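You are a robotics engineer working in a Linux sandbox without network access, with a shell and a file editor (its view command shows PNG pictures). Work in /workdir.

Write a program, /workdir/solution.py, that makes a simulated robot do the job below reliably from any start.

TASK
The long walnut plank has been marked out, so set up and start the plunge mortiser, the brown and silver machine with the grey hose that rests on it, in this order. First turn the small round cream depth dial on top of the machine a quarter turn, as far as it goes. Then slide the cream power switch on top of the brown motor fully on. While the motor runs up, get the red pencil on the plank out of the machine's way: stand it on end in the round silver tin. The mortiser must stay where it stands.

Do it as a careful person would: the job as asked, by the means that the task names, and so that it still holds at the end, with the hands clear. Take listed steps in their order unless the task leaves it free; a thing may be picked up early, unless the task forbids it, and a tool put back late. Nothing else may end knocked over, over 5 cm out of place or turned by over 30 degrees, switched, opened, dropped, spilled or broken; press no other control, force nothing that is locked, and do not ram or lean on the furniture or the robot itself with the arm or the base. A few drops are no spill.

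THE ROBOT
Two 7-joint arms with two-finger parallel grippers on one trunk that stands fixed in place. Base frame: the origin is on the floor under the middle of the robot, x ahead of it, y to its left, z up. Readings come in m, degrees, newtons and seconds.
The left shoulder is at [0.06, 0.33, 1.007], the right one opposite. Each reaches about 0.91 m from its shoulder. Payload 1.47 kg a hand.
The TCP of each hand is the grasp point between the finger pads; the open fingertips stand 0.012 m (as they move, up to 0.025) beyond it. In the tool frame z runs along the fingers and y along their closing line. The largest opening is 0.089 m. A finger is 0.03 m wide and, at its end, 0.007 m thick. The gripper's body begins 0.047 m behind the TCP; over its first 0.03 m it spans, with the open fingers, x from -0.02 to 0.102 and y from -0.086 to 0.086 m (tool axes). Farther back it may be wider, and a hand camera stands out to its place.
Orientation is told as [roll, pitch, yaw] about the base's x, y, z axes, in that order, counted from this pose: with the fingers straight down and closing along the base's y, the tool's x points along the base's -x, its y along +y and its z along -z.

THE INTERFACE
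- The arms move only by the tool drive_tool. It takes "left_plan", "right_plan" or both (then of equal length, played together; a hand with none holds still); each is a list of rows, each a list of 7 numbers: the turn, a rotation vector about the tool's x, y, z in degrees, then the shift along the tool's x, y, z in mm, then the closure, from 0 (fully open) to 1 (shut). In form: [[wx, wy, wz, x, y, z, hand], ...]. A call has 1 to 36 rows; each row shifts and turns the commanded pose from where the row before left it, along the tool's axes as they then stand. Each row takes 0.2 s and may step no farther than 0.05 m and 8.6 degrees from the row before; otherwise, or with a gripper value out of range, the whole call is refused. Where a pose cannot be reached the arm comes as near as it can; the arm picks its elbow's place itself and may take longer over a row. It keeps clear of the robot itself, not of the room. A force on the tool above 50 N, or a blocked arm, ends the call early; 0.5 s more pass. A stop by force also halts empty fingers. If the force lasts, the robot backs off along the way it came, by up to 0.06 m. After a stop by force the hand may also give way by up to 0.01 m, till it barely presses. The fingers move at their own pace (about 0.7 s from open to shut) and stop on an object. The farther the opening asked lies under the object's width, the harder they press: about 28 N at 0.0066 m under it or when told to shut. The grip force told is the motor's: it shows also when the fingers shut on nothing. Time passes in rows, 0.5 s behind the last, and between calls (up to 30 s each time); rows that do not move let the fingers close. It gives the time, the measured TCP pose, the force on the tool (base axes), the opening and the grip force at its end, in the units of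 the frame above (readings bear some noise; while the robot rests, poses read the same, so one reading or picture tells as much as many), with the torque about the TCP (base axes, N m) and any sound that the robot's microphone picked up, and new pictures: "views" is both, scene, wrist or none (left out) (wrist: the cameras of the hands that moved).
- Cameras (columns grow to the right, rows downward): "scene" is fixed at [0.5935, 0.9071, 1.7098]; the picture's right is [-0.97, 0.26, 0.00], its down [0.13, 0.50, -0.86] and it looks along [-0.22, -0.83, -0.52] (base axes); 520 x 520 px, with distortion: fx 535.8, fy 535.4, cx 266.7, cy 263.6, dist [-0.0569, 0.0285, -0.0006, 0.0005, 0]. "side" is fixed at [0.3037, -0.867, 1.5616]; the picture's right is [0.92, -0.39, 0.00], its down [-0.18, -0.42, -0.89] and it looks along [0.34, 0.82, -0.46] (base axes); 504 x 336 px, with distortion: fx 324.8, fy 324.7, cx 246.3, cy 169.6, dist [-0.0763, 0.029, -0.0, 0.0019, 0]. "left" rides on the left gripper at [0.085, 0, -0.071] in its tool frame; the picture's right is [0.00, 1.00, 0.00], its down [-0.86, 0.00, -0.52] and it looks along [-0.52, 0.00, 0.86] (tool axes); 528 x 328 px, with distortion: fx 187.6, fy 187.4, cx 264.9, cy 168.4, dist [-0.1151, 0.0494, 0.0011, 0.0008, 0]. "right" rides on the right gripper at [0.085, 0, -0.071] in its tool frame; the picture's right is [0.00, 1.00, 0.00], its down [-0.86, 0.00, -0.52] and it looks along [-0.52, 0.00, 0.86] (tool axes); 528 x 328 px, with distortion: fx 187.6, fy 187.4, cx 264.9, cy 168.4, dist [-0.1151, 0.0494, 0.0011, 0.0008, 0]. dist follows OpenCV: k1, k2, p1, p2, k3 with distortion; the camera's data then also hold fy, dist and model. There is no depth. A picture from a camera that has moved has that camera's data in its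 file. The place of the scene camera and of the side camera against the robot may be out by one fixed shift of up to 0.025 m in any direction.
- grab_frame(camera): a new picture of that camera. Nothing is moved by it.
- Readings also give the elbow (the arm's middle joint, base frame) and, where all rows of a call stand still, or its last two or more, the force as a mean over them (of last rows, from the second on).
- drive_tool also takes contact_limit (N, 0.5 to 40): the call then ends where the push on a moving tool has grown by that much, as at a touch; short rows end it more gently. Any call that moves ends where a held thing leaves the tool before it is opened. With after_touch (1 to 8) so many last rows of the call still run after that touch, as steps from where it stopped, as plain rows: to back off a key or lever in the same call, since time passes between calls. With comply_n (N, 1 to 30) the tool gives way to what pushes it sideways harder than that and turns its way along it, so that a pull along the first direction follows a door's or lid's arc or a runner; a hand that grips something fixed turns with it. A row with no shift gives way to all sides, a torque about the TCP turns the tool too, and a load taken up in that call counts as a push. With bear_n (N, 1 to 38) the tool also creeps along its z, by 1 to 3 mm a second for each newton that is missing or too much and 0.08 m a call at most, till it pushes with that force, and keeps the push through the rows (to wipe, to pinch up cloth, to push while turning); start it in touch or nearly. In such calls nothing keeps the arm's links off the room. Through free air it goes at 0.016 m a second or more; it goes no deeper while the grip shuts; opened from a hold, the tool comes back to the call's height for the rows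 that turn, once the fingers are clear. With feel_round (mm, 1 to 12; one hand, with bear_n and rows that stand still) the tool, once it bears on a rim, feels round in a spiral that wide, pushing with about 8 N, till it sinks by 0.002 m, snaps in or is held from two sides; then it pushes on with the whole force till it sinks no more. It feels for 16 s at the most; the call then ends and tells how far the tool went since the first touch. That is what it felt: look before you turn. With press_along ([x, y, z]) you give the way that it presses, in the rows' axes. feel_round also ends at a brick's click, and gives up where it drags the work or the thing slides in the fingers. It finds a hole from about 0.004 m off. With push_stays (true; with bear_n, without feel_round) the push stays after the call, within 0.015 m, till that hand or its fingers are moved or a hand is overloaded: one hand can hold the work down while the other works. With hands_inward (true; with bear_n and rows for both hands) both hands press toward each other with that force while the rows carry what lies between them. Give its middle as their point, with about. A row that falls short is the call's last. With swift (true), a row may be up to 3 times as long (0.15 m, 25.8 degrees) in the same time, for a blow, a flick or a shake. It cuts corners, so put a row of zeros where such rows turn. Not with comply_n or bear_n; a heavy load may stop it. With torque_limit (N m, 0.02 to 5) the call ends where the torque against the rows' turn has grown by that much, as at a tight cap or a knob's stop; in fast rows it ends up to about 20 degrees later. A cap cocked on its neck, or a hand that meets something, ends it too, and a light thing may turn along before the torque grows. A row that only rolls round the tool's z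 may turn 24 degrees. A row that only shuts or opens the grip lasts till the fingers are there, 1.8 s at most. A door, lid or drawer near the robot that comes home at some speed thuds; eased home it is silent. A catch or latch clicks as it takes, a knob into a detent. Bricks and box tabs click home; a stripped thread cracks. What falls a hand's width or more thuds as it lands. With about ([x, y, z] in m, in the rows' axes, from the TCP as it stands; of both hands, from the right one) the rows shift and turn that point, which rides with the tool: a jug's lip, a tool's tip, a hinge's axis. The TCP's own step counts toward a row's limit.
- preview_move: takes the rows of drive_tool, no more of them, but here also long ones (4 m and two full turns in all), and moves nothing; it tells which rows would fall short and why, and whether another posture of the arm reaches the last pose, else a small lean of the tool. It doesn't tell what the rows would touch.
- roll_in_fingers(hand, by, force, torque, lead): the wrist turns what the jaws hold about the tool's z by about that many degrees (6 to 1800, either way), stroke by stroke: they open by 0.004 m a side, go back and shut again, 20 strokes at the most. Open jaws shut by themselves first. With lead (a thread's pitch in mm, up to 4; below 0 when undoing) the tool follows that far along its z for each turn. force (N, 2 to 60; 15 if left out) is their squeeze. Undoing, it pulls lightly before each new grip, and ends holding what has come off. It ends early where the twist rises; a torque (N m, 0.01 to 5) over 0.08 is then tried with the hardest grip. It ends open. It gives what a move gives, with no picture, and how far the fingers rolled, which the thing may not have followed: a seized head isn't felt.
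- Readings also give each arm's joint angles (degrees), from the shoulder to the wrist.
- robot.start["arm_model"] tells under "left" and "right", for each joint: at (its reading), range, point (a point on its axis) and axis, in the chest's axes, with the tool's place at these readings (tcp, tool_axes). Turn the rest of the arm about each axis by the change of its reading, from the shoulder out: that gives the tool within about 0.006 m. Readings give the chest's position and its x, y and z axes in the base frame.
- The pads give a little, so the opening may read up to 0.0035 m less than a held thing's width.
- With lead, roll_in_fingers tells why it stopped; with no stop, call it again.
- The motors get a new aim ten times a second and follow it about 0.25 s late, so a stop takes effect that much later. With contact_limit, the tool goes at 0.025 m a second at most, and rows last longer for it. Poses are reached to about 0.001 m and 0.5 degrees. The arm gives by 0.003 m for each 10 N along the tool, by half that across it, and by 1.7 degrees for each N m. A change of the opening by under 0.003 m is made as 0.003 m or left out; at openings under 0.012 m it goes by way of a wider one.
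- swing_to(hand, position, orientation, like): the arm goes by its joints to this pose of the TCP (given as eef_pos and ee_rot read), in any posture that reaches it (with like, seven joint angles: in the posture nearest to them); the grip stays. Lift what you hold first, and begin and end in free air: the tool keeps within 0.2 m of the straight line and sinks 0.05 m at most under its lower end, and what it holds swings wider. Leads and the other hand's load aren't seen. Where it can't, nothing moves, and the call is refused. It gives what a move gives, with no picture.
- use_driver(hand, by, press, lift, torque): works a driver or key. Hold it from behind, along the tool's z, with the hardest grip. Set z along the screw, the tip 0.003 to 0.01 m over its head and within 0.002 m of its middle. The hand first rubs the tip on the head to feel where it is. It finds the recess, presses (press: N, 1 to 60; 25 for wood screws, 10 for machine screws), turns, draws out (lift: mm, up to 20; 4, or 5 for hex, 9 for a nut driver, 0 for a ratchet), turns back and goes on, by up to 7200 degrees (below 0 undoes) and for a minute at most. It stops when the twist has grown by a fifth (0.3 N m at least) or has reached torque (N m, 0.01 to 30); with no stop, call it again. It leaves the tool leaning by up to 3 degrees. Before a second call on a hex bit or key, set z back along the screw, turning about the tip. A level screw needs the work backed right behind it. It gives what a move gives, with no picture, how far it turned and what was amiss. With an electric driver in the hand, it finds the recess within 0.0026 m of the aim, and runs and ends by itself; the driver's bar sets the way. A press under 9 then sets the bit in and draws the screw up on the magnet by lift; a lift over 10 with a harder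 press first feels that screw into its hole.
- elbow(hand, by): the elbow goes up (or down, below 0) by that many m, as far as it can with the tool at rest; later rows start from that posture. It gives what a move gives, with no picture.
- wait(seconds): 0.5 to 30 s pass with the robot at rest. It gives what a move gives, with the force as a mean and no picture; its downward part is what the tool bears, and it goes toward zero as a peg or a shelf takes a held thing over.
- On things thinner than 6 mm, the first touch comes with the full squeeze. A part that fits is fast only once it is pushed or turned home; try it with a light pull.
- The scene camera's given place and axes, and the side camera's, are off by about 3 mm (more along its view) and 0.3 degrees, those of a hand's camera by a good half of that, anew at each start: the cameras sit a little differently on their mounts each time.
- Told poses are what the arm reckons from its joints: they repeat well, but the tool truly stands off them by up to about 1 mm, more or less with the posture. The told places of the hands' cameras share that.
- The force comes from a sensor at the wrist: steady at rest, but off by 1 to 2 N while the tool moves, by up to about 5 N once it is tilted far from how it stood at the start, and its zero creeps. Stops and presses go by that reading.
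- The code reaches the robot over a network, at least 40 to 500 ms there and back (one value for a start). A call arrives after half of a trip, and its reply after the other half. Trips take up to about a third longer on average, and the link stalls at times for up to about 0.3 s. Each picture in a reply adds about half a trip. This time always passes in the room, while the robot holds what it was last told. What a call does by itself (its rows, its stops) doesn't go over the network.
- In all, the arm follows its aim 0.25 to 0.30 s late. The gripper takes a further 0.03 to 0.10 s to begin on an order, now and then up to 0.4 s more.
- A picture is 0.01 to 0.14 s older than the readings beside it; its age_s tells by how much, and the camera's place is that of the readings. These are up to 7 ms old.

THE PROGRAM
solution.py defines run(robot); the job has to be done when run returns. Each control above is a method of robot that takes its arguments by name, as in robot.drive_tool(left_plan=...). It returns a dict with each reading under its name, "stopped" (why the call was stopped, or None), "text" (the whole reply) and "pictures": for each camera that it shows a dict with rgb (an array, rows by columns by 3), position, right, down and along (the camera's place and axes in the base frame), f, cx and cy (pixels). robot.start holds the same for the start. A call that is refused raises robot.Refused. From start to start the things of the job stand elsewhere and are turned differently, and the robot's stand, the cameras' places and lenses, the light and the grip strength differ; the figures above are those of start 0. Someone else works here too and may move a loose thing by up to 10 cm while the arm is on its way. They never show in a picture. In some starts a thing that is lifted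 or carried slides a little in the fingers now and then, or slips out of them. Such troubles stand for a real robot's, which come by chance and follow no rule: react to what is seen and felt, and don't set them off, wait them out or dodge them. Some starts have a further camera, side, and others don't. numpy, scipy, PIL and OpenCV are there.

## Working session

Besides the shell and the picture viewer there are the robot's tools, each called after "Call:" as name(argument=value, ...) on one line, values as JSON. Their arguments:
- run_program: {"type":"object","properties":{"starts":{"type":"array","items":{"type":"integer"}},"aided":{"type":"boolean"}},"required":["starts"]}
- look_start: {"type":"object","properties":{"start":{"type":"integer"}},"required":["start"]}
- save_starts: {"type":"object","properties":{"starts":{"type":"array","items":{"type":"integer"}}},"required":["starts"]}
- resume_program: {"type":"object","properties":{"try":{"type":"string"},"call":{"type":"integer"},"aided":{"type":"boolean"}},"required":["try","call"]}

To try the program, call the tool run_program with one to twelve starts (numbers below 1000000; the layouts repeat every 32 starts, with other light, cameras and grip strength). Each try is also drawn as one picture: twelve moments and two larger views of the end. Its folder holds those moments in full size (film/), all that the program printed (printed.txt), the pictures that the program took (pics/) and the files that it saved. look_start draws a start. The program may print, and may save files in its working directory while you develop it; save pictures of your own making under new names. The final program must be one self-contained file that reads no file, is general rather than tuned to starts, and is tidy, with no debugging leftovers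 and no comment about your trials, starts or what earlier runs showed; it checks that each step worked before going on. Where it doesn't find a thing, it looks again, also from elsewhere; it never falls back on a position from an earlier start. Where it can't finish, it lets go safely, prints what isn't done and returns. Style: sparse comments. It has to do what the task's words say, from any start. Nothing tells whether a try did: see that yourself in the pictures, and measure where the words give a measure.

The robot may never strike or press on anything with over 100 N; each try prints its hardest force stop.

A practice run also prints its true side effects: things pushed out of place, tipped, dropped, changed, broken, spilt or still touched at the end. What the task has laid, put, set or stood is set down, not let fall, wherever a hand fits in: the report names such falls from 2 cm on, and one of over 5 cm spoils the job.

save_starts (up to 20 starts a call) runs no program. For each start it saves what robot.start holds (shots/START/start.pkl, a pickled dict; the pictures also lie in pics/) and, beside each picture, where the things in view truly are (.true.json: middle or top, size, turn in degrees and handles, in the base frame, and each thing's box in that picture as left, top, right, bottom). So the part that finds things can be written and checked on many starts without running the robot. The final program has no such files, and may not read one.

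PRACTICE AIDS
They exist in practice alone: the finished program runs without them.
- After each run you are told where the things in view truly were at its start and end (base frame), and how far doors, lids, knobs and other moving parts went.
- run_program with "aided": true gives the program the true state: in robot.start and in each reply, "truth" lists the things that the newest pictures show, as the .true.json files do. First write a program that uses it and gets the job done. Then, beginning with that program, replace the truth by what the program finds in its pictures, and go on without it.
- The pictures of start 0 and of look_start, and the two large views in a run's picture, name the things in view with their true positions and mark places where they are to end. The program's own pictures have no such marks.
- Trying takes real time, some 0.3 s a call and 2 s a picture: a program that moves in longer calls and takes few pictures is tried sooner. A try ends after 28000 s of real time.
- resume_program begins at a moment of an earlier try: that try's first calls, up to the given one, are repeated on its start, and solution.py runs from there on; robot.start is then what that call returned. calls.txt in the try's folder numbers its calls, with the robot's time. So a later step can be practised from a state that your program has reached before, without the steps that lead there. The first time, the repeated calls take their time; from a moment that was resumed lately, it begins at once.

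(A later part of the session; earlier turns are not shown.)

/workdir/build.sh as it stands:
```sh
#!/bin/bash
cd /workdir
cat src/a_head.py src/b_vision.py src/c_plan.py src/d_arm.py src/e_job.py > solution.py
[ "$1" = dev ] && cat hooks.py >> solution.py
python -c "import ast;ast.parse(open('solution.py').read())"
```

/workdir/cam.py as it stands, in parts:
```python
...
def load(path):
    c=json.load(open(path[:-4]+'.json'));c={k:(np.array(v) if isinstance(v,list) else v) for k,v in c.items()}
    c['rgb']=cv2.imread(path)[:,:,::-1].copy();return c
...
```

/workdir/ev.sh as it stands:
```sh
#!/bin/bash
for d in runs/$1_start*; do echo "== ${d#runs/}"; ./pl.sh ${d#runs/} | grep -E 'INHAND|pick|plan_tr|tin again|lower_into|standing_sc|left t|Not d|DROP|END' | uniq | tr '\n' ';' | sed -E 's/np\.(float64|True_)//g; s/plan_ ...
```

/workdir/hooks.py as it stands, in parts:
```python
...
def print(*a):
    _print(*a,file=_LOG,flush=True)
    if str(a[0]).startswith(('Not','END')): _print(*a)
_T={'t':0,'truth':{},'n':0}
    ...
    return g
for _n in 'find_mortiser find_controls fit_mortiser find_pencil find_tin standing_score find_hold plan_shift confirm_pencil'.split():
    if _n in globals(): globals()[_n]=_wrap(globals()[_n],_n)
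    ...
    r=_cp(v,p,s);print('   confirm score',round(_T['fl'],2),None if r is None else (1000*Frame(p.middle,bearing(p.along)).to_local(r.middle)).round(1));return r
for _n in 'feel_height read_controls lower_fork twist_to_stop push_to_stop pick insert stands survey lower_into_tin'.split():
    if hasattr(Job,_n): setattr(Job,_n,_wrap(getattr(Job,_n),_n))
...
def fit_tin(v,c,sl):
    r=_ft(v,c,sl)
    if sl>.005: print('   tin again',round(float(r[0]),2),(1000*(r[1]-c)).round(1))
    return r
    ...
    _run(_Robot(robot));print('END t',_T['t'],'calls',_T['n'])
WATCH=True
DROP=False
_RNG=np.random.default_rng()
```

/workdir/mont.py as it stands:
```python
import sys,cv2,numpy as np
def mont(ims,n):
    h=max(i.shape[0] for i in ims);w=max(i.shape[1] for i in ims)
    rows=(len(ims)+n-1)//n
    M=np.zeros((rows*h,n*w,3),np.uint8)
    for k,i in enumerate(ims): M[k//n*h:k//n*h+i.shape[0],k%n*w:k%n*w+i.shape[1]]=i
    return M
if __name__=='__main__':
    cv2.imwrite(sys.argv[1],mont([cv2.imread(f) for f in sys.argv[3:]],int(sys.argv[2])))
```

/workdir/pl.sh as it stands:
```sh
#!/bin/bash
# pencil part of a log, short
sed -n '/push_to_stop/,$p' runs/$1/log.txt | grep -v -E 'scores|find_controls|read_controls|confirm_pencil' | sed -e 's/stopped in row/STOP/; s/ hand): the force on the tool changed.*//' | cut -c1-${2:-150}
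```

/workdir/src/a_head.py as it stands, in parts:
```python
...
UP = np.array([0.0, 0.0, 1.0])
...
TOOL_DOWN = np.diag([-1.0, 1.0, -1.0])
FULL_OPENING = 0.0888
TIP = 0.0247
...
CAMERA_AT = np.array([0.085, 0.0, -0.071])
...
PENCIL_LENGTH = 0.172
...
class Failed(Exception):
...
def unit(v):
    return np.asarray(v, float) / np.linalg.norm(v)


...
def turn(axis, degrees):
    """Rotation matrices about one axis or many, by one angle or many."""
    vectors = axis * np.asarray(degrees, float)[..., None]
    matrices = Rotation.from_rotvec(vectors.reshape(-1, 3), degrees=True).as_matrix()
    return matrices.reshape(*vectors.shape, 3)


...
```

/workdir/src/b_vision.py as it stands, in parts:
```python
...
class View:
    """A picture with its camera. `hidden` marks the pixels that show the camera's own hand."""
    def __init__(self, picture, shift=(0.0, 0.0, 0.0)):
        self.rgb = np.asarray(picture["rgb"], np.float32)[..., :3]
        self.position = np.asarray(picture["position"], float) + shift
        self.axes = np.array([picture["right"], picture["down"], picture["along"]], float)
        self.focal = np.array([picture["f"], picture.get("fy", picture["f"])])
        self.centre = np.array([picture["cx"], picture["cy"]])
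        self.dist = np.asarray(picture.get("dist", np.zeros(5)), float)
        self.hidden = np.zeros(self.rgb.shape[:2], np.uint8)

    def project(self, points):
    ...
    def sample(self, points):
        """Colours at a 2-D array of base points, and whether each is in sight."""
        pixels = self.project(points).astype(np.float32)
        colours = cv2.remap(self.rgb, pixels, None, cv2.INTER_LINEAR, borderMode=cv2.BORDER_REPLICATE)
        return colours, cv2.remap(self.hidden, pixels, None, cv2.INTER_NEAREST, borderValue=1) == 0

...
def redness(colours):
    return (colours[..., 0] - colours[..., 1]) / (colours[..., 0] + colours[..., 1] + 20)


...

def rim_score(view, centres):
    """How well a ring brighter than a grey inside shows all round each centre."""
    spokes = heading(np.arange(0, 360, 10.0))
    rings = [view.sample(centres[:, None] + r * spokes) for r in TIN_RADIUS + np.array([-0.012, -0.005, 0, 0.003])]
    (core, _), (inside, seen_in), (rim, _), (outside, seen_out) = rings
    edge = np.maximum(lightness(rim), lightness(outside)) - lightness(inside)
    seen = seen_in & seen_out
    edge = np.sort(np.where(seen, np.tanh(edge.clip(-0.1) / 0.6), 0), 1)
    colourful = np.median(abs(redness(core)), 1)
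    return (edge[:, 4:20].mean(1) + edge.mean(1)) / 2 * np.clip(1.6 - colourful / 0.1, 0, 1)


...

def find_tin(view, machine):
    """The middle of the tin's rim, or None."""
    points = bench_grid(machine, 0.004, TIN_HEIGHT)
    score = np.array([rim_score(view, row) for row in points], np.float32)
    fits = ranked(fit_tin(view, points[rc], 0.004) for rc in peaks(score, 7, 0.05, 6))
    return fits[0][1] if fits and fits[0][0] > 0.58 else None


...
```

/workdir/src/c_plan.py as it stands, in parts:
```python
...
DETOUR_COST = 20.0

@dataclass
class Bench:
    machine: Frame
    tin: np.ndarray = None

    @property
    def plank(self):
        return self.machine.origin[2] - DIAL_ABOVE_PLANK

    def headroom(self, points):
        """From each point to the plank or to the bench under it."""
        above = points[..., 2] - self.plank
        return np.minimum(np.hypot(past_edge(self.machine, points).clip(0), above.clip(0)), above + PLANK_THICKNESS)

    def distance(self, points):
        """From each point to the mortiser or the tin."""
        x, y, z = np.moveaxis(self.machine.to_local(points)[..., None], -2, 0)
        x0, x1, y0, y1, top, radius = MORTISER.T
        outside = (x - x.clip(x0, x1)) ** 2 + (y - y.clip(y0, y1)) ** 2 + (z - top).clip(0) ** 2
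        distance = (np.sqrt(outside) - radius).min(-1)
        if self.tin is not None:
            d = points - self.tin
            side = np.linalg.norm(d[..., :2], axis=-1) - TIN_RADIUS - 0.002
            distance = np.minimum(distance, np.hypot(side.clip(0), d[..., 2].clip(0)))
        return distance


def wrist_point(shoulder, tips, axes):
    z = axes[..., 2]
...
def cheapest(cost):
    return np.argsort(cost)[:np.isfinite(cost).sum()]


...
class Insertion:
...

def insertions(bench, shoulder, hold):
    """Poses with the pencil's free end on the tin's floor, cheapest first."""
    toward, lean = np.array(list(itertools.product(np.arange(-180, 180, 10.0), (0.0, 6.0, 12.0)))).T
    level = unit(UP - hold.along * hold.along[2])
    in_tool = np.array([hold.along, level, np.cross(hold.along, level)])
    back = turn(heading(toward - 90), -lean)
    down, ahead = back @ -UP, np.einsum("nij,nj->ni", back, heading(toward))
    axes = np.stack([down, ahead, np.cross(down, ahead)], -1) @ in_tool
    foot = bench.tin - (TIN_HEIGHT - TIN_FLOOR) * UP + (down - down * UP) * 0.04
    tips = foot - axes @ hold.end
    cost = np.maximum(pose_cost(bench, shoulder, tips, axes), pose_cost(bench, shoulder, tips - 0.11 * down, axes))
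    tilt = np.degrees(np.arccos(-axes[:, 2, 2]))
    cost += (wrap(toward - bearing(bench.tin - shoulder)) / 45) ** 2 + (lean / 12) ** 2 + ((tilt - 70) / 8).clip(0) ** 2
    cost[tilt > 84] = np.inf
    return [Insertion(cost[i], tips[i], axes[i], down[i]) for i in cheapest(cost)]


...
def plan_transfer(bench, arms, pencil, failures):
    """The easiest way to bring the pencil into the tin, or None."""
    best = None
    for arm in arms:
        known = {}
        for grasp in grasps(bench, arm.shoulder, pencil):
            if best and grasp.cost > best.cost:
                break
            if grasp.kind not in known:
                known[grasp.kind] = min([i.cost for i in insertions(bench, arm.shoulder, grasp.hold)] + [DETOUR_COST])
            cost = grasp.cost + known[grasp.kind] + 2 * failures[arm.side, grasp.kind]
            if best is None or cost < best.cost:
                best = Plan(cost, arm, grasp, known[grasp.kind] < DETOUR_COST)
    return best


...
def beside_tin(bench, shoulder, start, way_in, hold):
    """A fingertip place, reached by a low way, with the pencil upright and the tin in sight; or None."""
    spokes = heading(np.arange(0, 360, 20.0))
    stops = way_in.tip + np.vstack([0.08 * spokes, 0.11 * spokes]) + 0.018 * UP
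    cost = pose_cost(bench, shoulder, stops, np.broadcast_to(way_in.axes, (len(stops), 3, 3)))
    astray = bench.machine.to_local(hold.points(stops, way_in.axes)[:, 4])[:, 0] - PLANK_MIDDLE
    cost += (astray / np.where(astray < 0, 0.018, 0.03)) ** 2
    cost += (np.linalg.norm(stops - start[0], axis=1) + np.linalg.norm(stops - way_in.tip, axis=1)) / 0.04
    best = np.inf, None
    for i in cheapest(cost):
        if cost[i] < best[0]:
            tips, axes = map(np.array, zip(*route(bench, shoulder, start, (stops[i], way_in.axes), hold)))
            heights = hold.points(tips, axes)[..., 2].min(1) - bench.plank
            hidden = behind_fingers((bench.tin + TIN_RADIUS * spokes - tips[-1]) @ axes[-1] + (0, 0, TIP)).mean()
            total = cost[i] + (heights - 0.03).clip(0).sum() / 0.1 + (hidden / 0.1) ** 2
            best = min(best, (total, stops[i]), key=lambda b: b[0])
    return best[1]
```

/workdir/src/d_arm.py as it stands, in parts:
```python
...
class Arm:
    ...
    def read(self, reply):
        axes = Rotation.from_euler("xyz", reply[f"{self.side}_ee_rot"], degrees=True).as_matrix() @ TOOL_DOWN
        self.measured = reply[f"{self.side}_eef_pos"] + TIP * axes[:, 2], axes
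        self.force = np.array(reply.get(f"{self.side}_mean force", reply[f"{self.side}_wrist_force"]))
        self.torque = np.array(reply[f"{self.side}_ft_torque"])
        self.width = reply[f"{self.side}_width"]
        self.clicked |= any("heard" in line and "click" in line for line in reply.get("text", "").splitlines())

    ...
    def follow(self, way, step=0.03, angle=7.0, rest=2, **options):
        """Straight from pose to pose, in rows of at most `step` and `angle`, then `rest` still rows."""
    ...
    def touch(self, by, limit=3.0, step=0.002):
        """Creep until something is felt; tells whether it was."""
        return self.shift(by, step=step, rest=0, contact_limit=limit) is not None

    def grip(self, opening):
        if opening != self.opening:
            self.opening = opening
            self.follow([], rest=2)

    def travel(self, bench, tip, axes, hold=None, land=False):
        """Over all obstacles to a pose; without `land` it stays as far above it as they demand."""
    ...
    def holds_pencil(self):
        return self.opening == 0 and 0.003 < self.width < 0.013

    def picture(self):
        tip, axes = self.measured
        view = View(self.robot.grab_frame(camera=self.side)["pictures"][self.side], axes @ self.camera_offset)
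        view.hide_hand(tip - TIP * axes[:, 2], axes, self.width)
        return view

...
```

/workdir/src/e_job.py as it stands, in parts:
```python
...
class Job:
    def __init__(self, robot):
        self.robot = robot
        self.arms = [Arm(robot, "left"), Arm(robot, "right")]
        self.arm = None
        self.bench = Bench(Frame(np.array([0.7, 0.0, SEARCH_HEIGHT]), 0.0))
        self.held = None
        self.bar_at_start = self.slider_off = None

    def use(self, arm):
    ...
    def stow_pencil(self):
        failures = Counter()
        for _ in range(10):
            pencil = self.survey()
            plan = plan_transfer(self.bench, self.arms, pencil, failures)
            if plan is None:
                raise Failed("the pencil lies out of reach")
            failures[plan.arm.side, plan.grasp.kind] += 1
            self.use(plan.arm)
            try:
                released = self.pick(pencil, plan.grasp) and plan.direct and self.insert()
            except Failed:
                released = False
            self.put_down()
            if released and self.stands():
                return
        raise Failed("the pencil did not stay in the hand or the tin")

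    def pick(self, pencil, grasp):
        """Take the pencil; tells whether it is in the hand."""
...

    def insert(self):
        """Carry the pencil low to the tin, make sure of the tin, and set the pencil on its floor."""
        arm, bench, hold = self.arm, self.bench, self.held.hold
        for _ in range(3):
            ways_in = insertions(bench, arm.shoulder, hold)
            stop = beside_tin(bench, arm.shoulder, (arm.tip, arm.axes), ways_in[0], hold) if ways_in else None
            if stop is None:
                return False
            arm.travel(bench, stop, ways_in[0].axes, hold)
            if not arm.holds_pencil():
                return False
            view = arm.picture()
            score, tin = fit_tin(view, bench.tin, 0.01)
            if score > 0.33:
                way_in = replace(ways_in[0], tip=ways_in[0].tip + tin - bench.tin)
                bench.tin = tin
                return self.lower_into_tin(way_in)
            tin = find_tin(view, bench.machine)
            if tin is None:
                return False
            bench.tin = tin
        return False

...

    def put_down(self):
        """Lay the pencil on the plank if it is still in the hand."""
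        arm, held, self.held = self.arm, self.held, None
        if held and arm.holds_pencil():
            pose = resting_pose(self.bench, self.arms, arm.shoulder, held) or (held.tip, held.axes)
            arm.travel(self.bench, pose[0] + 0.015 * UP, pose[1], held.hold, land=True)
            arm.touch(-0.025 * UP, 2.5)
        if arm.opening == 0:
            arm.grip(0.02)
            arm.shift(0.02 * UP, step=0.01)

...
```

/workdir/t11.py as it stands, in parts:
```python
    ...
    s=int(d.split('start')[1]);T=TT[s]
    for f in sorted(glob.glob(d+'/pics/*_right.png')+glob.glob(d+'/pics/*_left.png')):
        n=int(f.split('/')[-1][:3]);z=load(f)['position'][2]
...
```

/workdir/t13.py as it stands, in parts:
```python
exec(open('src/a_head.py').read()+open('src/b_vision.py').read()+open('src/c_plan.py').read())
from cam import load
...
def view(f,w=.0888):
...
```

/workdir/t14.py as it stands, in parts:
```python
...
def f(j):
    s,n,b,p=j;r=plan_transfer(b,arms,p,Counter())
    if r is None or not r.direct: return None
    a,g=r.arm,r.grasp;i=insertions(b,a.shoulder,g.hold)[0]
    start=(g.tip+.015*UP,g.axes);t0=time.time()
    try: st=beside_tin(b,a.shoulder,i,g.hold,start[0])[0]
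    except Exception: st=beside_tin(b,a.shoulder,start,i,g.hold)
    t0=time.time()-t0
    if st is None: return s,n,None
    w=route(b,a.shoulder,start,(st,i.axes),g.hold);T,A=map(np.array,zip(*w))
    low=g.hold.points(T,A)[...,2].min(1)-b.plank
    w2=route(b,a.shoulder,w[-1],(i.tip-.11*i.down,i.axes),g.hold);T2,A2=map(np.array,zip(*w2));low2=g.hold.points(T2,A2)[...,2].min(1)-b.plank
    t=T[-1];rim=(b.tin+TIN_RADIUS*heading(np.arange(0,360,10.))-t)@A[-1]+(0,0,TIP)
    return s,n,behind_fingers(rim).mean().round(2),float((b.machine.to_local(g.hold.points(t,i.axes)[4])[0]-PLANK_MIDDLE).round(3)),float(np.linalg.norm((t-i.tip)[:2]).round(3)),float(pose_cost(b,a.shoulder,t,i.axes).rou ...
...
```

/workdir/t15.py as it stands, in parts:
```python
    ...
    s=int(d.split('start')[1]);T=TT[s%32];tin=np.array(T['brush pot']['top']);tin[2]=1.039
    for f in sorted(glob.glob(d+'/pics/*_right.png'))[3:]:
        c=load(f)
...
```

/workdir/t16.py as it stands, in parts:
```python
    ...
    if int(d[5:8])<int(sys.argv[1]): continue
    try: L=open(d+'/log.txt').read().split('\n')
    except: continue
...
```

```bash
cd /workdir; cat > t17.py <<'EOF'
# staging pictures with the true hold
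exec(open('src/a_head.py').read()+open('src/b_vision.py').read()+open('src/c_plan.py').read())
from cam import load
from mont import mont
import glob,re,sys
def cases(runs=('017','018','019')):
  for d in sorted(sum([glob.glob(f'runs/{r}_*') for r in runs],[])):
    L=open(d+'/log.txt').read().split('\n')
    pics=sorted(glob.glob(d+'/pics/*_right.png')+glob.glob(d+'/pics/*_left.png'),key=lambda f:f.split('/')[-1])
    pics=[f for f in pics if '/000_' not in f]
    # pictures that directly follow a scene picture were taken while holding
    allp=sorted(glob.glob(d+'/pics/*.png'));hold=[f for f in pics if f'{d}/pics/{int(f.split("/")[-1][:3])-1:03d}_scene.png' in allp and int(f.split("/")[-1][:3])>10]
    rec=[];tilt=None
    for i,l in enumerate(L):
        m=re.search(r"plan_transfer.*\[([\d.]+), ([\d.]+), ([\d.]+)\]",l)
        if m: kind=[float(x) for x in m.groups()]
        if 'INHAND' in l: v=np.array([float(x) for x in re.findall(r'-?\d+\.',l)]).reshape(2,3)/1000;last=i
        if 'tin again' in l or (d[5:8]=='017' and 'find_tin' in l and 'v' in dir() and any('INHAND' in x for x in L[i-3:i])): rec.append((kind,v))
    if len(rec)==len(hold):
        for f,(k,v) in zip(hold,rec): yield f,k,v
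    else: print('skip',d,len(rec),len(hold))
def frame(c):
    y=c['right'];z=-0.517*c['down']+.856*c['along'];x=np.cross(y,z);A=np.array([x,y,z]).T
    return c['position']-A@CAMERA_AT+TIP*A[:,2],A
if __name__=='__main__':
  ims=[];seen=set()
  for f,k,v in cases():
    if (f[:16],tuple(k)) in seen: continue
    seen.add((f[:16],tuple(k)))
    c=load(f);V=View(c);tip,A=frame(c)
    t=np.radians(k[1]);al=np.array([-np.cos(t),0,np.sin(t)])*(1 if k[2] else np.array([-1,1,1]))
    pivot=v[1]-k[0]*al;d=unit(v[0]-pivot)
    im=cv2.resize(c['rgb'][120:320,245:285,::-1],None,fx=2.6,fy=2.6,interpolation=cv2.INTER_CUBIC)
    for P,col in ((v[0]+.086*d,(0,255,0)),(v[0]-.086*d,(0,255,0)),(v[1]+.086*al,(255,128,0)),(v[1]-.086*al,(255,128,0))):
        u=V.project(tip+A@P);y=int((u[1]-120+.5)*2.6);x0=0 if col[0]==0 else 84;cv2.line(im,(x0,y),(x0+20,y),col,1)
    cv2.putText(im,f[13:16].strip('t/')+f' t{k[1]:.0f}',(2,14),0,.45,(0,255,255),1);ims.append(im)
  print(len(ims));cv2.imwrite('v/m.png',mont(ims,16))
EOF
python t17.py
```

```text
33
```

View /workdir/v/m.png

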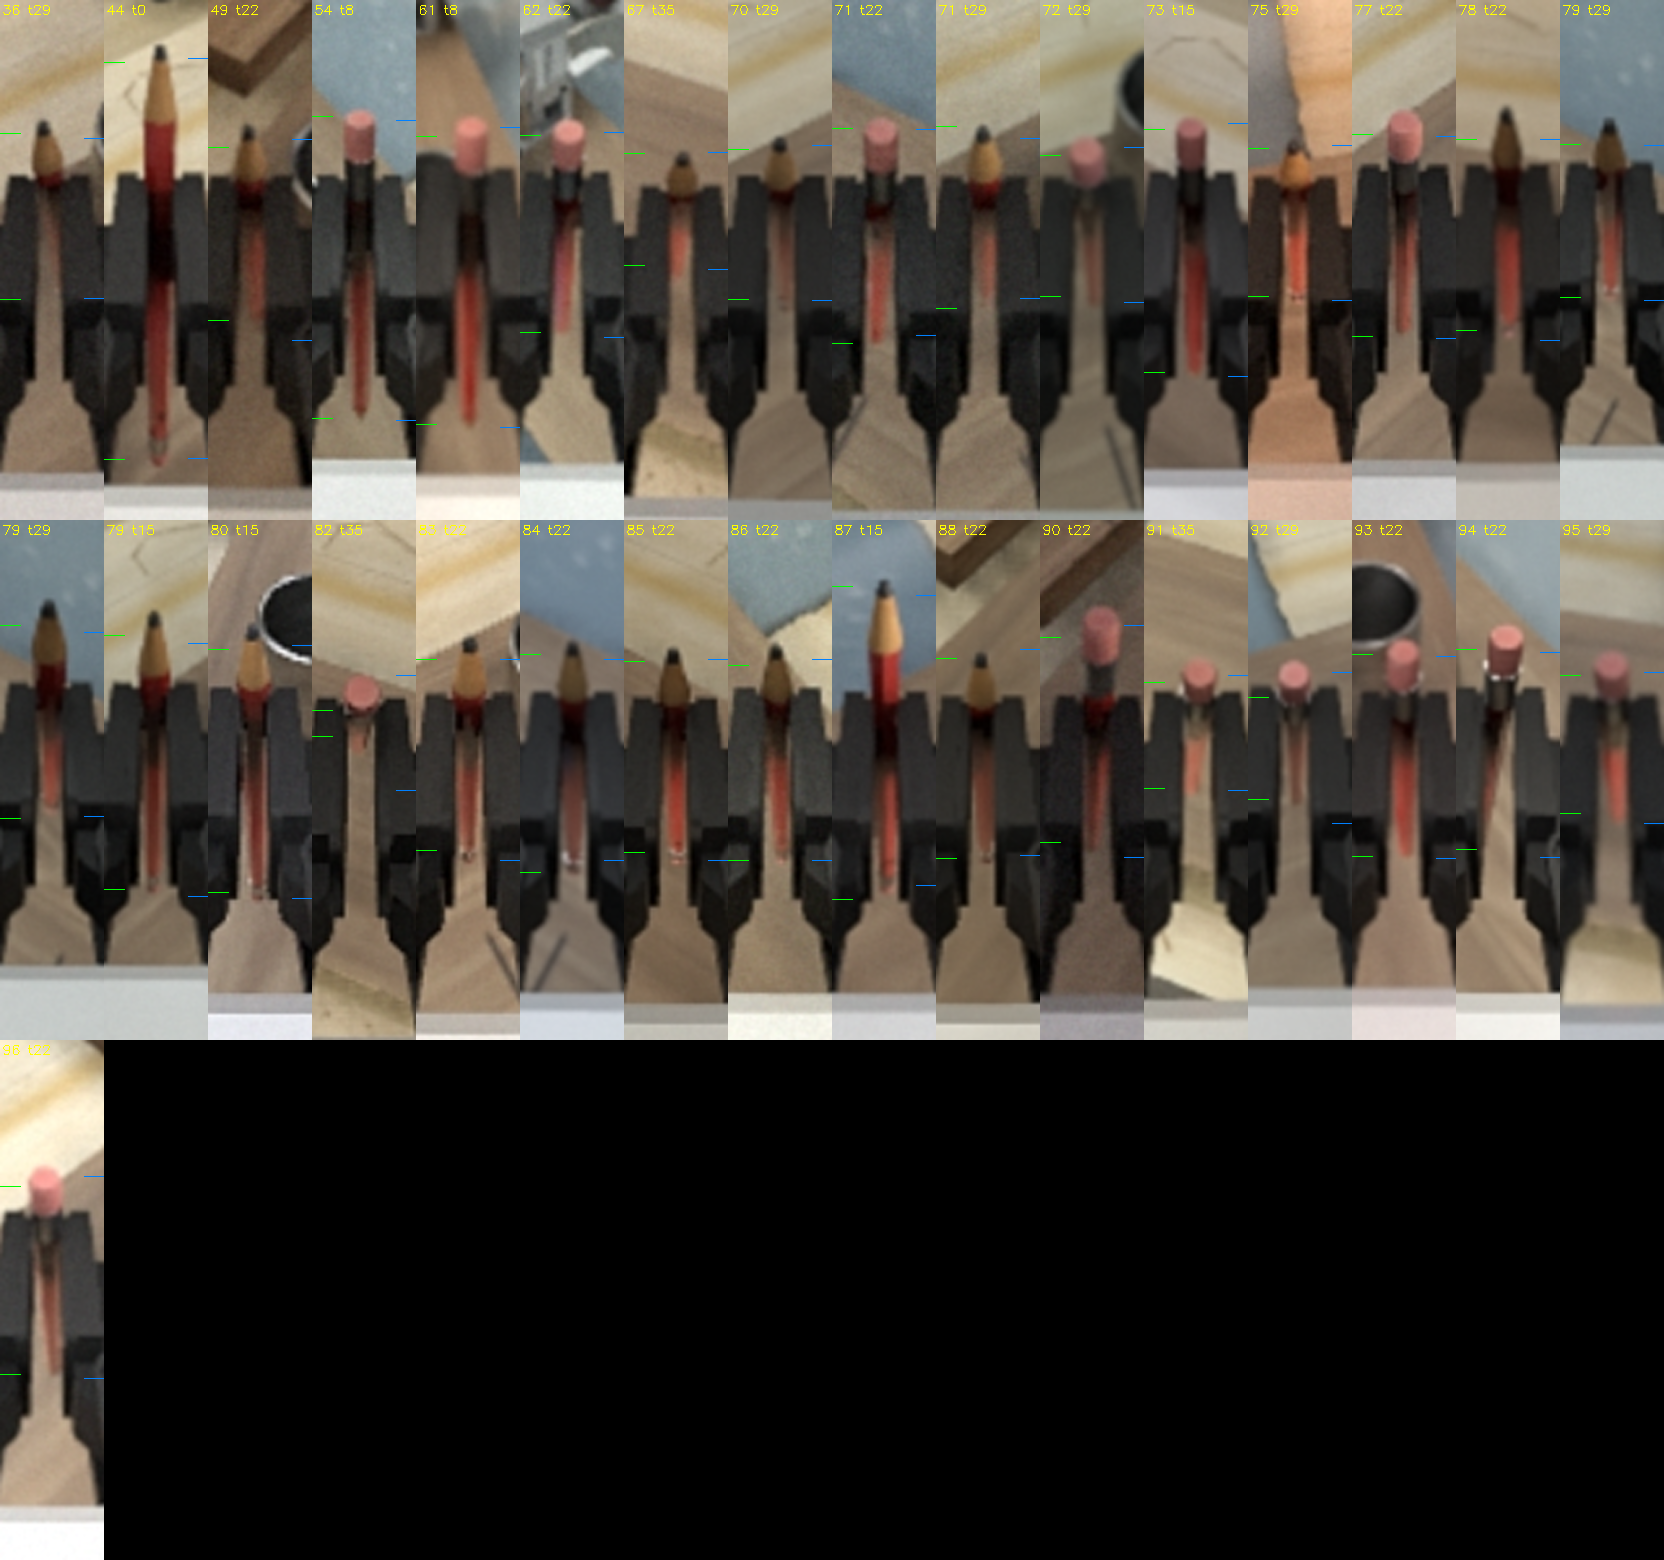

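```bash
cd /workdir; cat > t18.py <<'EOF'
exec(open('t17.py').read().split("if __name__")[0])
ims=[];out=[]
for f,k,v in cases():
    c=load(f);V=View(c);tip,A=frame(c)
    t=np.radians(k[1]);al=np.array([-np.cos(t),0,np.sin(t)])
    pivot=v[1]-k[0]*al;d=unit(v[0]-pivot);L=k[0]+.086
    ang=np.arange(46,-6,-.5);lat=np.arange(-.012,.0121,.001)
    P=pivot+L*np.stack([-np.cos(np.radians(ang)),0*ang,np.sin(np.radians(ang))],-1)[:,None]+lat[:,None]*np.array([0,1,0])
    col,_=V.sample(tip+P@A.T);r=cv2.GaussianBlur(redness(col),None,.8);prof=r.max(1)
    e=v[0]+.086*d;ray=e-(CAMERA_AT-(0,0,TIP));Pm=P[:,12]-(CAMERA_AT-(0,0,TIP))
    true=ang[np.argmin(abs(np.arctan2(Pm[:,2],-Pm[:,0])-np.arctan2(ray[2],-ray[0])))]
    im=np.full((130,len(ang)*2,3),255,np.uint8)
    for y in (0,.1,.2,.3): cv2.line(im,(0,int(120-300*y)),(300,int(120-300*y)),(220,220,220))
    x=int((46-true)*4);cv2.line(im,(x,0),(x,130),(0,200,0))
    cv2.polylines(im,[np.c_[np.arange(len(ang))*2,120-300*prof].astype(np.int32)],False,(0,0,255))
    cv2.putText(im,f[13:16].strip('t/')+f' t{k[1]:.0f}',(140,14),0,.45,(0,0,0),1);im[:,0]=0;ims.append(im)
cv2.imwrite('v/m.png',mont(ims,7))
EOF
python t18.py
```

```text
(no output)
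```

View /workdir/v/m.png

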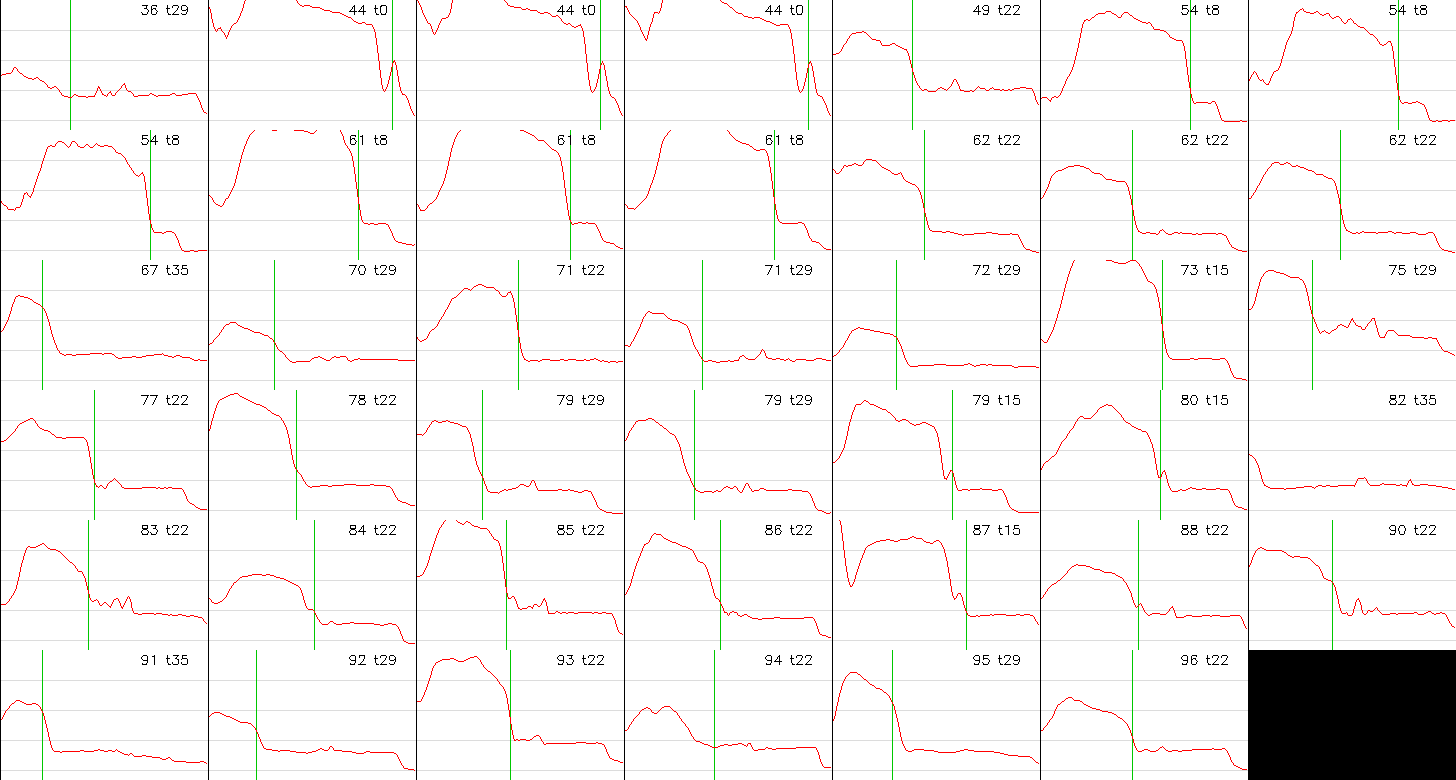

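```bash
cd /workdir; python - <<'EOF'
p='src/b_vision.py';s=open(p).read()
s=s.replace('''def rim_score(view, centres):''','''@dataclass
class Hold:
    """The pencil in the hand, in tool axes from between the fingertips: its free end and the way to it."""
    end: np.ndarray
    along: np.ndarray

    def points(self, tips, axes):
        local = self.end - np.linspace(0, PENCIL_LENGTH, 9)[:, None] * self.along
        return tips[..., None, :] + np.einsum("...ij,kj->...ki", axes, local)

    def swung(self, degrees):
        along = turn(ACROSS_FINGERS, degrees) @ self.along
        return Hold(self.end + (self.end @ self.along) * (along - self.along), along)


def find_swing(view, tip, axes, hold):
    """Degrees by which the held pencil has swung, from where its red ends between the fingers; or None."""
    slope = np.degrees(np.arctan2(hold.along[2], -hold.along[0]))
    if not -10 < slope < 38:
        return 0.0  # Held so steeply, it is seen end on.
    swings = np.arange(43 - slope, -9, -0.5)
    ends = hold.swung(swings).end[:, None] + np.arange(-0.012, 0.0121, 0.001)[:, None] * ACROSS_FINGERS
    red = cv2.GaussianBlur(redness(view.sample(tip + ends @ axes.T)[0]), None, 0.8).max(1)
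    drop = red[:-6] - red[6:]
    return swings[drop.argmax() + 4] if drop.max() > 0.04 else None


def rim_score(view, centres):''')
open(p,'w').write(s)
p='src/c_plan.py';s=open(p).read()
old=s[s.index('@dataclass\nclass Hold'):s.index('@dataclass\nclass Grasp')]
s=s.replace(old,'');open(p,'w').write(s)
p='src/a_head.py';s=open(p).read()
s=s.replace("FULL_OPENING = 0.0888","ACROSS_FINGERS = np.array([0.0, 1.0, 0.0])\nFULL_OPENING = 0.0888");open(p,'w').write(s)
EOF
cat > t18.py <<'EOF'
exec(open('t17.py').read().split("if __name__")[0])
for f,k,v in cases(sys.argv[1:]):
    c=load(f);V=View(c);tip,A=frame(c)
    t=np.radians(k[1]);al=np.array([-np.cos(t),0,np.sin(t)])
    pivot=v[1]-k[0]*al;d=unit(v[0]-pivot);h=Hold(v[1]+.086*al,al)
    true=np.degrees(np.arctan2(d[2],-d[0]))-k[1];sw=find_swing(V,tip,A,h)
    print(f[13:16].strip('t/'),f't{k[1]:.0f}',round(true,1),None if sw is None else round(sw,1),end=' | ')
EOF
python t18.py 017 018 019
```

```text
36 t29 -0.4 None | 44 t0 0.0 3.0 | 44 t0 0.0 3.0 | 44 t0 0.0 3.0 | 49 t22 3.9 3.5 | 54 t8 0.2 0.5 | 54 t8 0.2 0.5 | 54 t8 0.2 0.5 | 61 t8 0.8 0.5 | 61 t8 -0.3 0.5 | 61 t8 0.8 0.5 | 62 t22 1.0 0.5 | 62 t22 1.0 0.5 | 62 t22 1.0 0.5 | 67 t35 0.6 -2.0 | 70 t29 0.4 -1.5 | 71 t22 -1.4 -2.0 | 71 t29 -2.5 -1.0 | 72 t29 1.3 -1.0 | 73 t15 0.8 0.0 | 75 t29 1.0 1.0 | 77 t22 0.4 1.0 | 78 t22 1.9 3.0 | 79 t29 0.5 2.0 | 79 t29 -0.6 2.0 | 79 t15 0.9 3.5 | 80 t15 1.1 2.5 | 82 t35 11.8 None | 83 t22 1.9 2.0 | 84 t22 -2.4 0.0 | 85 t22 1.4 2.0 | 86 t22 0.2 2.0 | 87 t15 -2.8 1.5 | 88 t22 -0.2 1.0 | 90 t22 3.2 1.5 | 91 t35 0.5 -1.0 | 92 t29 5.4 4.0 | 93 t22 0.4 0.5 | 94 t22 1.3 8.0 | 95 t29 2.1 -0.0 | 96 t22 1.2 0.5 | 
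```

```bash
cd /workdir; python - <<'EOF'
p='src/e_job.py';s=open(p).read()
old=s[s.index('    def insert(self)'):s.index('    def put_down')]
new='''    def bring_to_tin(self):
        """Carry the pencil low to the tin and make sure of both; tells whether they are ready."""
        arm, bench, hold = self.arm, self.bench, self.held.hold
        for _ in range(3):
            way_in = insertion(bench, arm.shoulder, hold)
            stop = beside_tin(bench, arm.shoulder, (arm.tip, arm.axes), way_in, hold)
            arm.travel(bench, stop, way_in.axes, hold)
            if not arm.holds_pencil():
                return False
            view = arm.picture()
            score, tin = fit_tin(view, bench.tin, 0.01)
            if score > 0.4:
                bench.tin = tin
                return self.correct_hold(view)
            tin = find_tin(view, bench.machine)
            if tin is None:
                return False
            bench.tin = tin
        return False

    def correct_hold(self, view):
        """Allow for a slide in the fingers; False where the pencil is better taken afresh."""
        swing = find_swing(view, *self.arm.measured, self.held.hold)
        self.held.hold = self.held.hold.swung(swing or 0.0)
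        if (swing is None or abs(swing) > 6) and self.fresh_grips < 2:
            self.fresh_grips += 1
            return False
        return True

    def lower_into_tin(self):
        """Tells whether the pencil has left the hand; if it swings or meets the rim, it is kept."""
        arm, hold = self.arm, self.held.hold
        way_in = insertion(self.bench, arm.shoulder, hold)
        above = way_in.tip - 0.11 * way_in.down
        arm.travel(self.bench, above, way_in.axes, hold, land=True)
        if arm.holds_pencil() and abs(find_swing(arm.picture(), *arm.measured, hold) or 0.0) > 6:
            return False
        if arm.holds_pencil() and not arm.touch(0.09 * way_in.down, 3.0, 0.005):
            arm.touch(0.04 * way_in.down, 2.5)
        if arm.holds_pencil() and (way_in.tip - arm.tip) @ way_in.down > 0.04:
            arm.follow([(above, way_in.axes)], step=0.01)
            return False
        arm.grip(0.024)
        self.held = None
        back = arm.tip - 0.08 * arm.axes[:, 2]
        arm.follow([(back, arm.axes), (back + 0.04 * UP, arm.axes)], step=0.01)
        return True

'''
s=s.replace(old,new)
s=s.replace("""                released = self.pick(pencil, plan.grasp) and plan.direct and self.insert()
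""","""                ready = self.pick(pencil, plan.grasp) and plan.direct and self.bring_to_tin()
                released = ready and self.lower_into_tin()
""")
s=s.replace("        self.held = None\n        self.bar_at_start","        self.held = None\n        self.fresh_grips = 0\n        self.bar_at_start")
open(p,'w').write(s)

p='src/c_plan.py';s=open(p).read()
s=s.replace('''def insertions(bench, shoulder, hold):
    """Poses with the pencil's free end on the tin's floor, cheapest first."""''','''def insertion(bench, shoulder, hold):
    """The cheapest pose with the pencil's free end on the tin's floor; its cost is inf if there is none."""''')
s=s.replace('''    return [Insertion(cost[i], tips[i], axes[i], down[i]) for i in cheapest(cost)]
''','''    i = cost.argmin()
    return Insertion(cost[i], tips[i], axes[i], down[i])
''')
s=s.replace("min([i.cost for i in insertions(bench, arm.shoulder, grasp.hold)] + [DETOUR_COST])","min(insertion(bench, arm.shoulder, grasp.hold).cost, DETOUR_COST)")
s=s.replace('with the pencil upright and the tin in sight; or None."""','with the pencil upright and the tin in sight."""')
s=s.replace('''            best = min(best, (total, stops[i]), key=lambda b: b[0])
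    return best[1]
''','''            best = min(best, (total, stops[i]), key=lambda b: b[0])
    if best[1] is None or np.isinf(way_in.cost):
        raise Failed("the tin stands out of reach")
    return best[1]
''')
open(p,'w').write(s)
p='src/e_job.py';s=open(p).read()
s=s.replace('''        above = way_in.tip - 0.11 * way_in.down
        arm.travel''','''        if np.isinf(way_in.cost):
            return False
        above = way_in.tip - 0.11 * way_in.down
        arm.travel''')
open(p,'w').write(s)
p='hooks.py';s=open(p).read()
s=s.replace("standing_score find_hold","standing_score find_swing").replace("pick insert stands","pick bring_to_tin stands")
open(p,'w').write(s)
EOF
sed -i 's/insertions(b,a.shoulder,g.hold)\[0\]/insertion(b,a.shoulder,g.hold)/' tmc.py t14.py; sed -i 's/|DROP|END/|DROP|END|swing/' ev.sh; sed -i 's/|END|swing/|END|find_swing/' ev.sh; ./build.sh dev; python t14.py | tail -9
```

```text
hidden edge dist posecost maxlow meanlow endlow max2 rows time
[[ 0.    -0.066  0.08   0.     0.032  0.027  0.022  0.117 19.     0.01 ]
 [ 0.    -0.042  0.08   0.     0.032  0.028  0.022  0.118 20.     0.01 ]
 [ 0.    -0.008  0.08   0.     0.042  0.031  0.022  0.118 23.     0.04 ]
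 [ 0.     0.002  0.11   0.     0.06   0.037  0.022  0.118 28.     0.15 ]
 [ 0.     0.012  0.11   0.2    0.113  0.061  0.022  0.119 31.     0.3  ]
 [ 0.06   0.015  0.11   0.68   0.121  0.073  0.023  0.119 35.     0.4  ]
 [ 0.06   0.016  0.11   1.3    0.124  0.077  0.023  0.119 36.     0.419]
 [ 0.14   0.046  0.11   4.6    0.128  0.101  0.08   0.12  56.     0.66 ]]
```

```bash
cd /workdir; python - <<'EOF'
p='src/e_job.py';s=open(p).read()
s=s.replace('''        self.held.hold = self.held.hold.swung(swing or 0.0)
        if (swing is None or abs(swing) > 6) and self.fresh_grips < 2:
            self.fresh_grips += 1
            return False
        return True
''','''        if (swing is None or abs(swing) > 6) and self.fresh_grips < 2:
            self.fresh_grips += 1
            return False
        self.held.hold = self.held.hold.swung(swing or 0.0)
        return True
''')
open(p,'w').write(s)
p='hooks.py';s=open(p).read()
s=s.replace("WATCH=True","""_pk=Job.pick
def _pick(s,*a):
    r=_pk(s,*a)
    if r and FAKE:
        d=_T.setdefault('fake',float(_RNG.choice([4,10,13])));s.held.hold=s.held.hold.swung(-d);print('   FAKE swing',d)
    return r
Job.pick=_pick
FAKE=True
WATCH=True""")
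open(p,'w').write(s)
EOF
sed -i 's/|find_swing/|find_swing|FAKE/' ev.sh; ./build.sh dev
```

```text
(no output)
```

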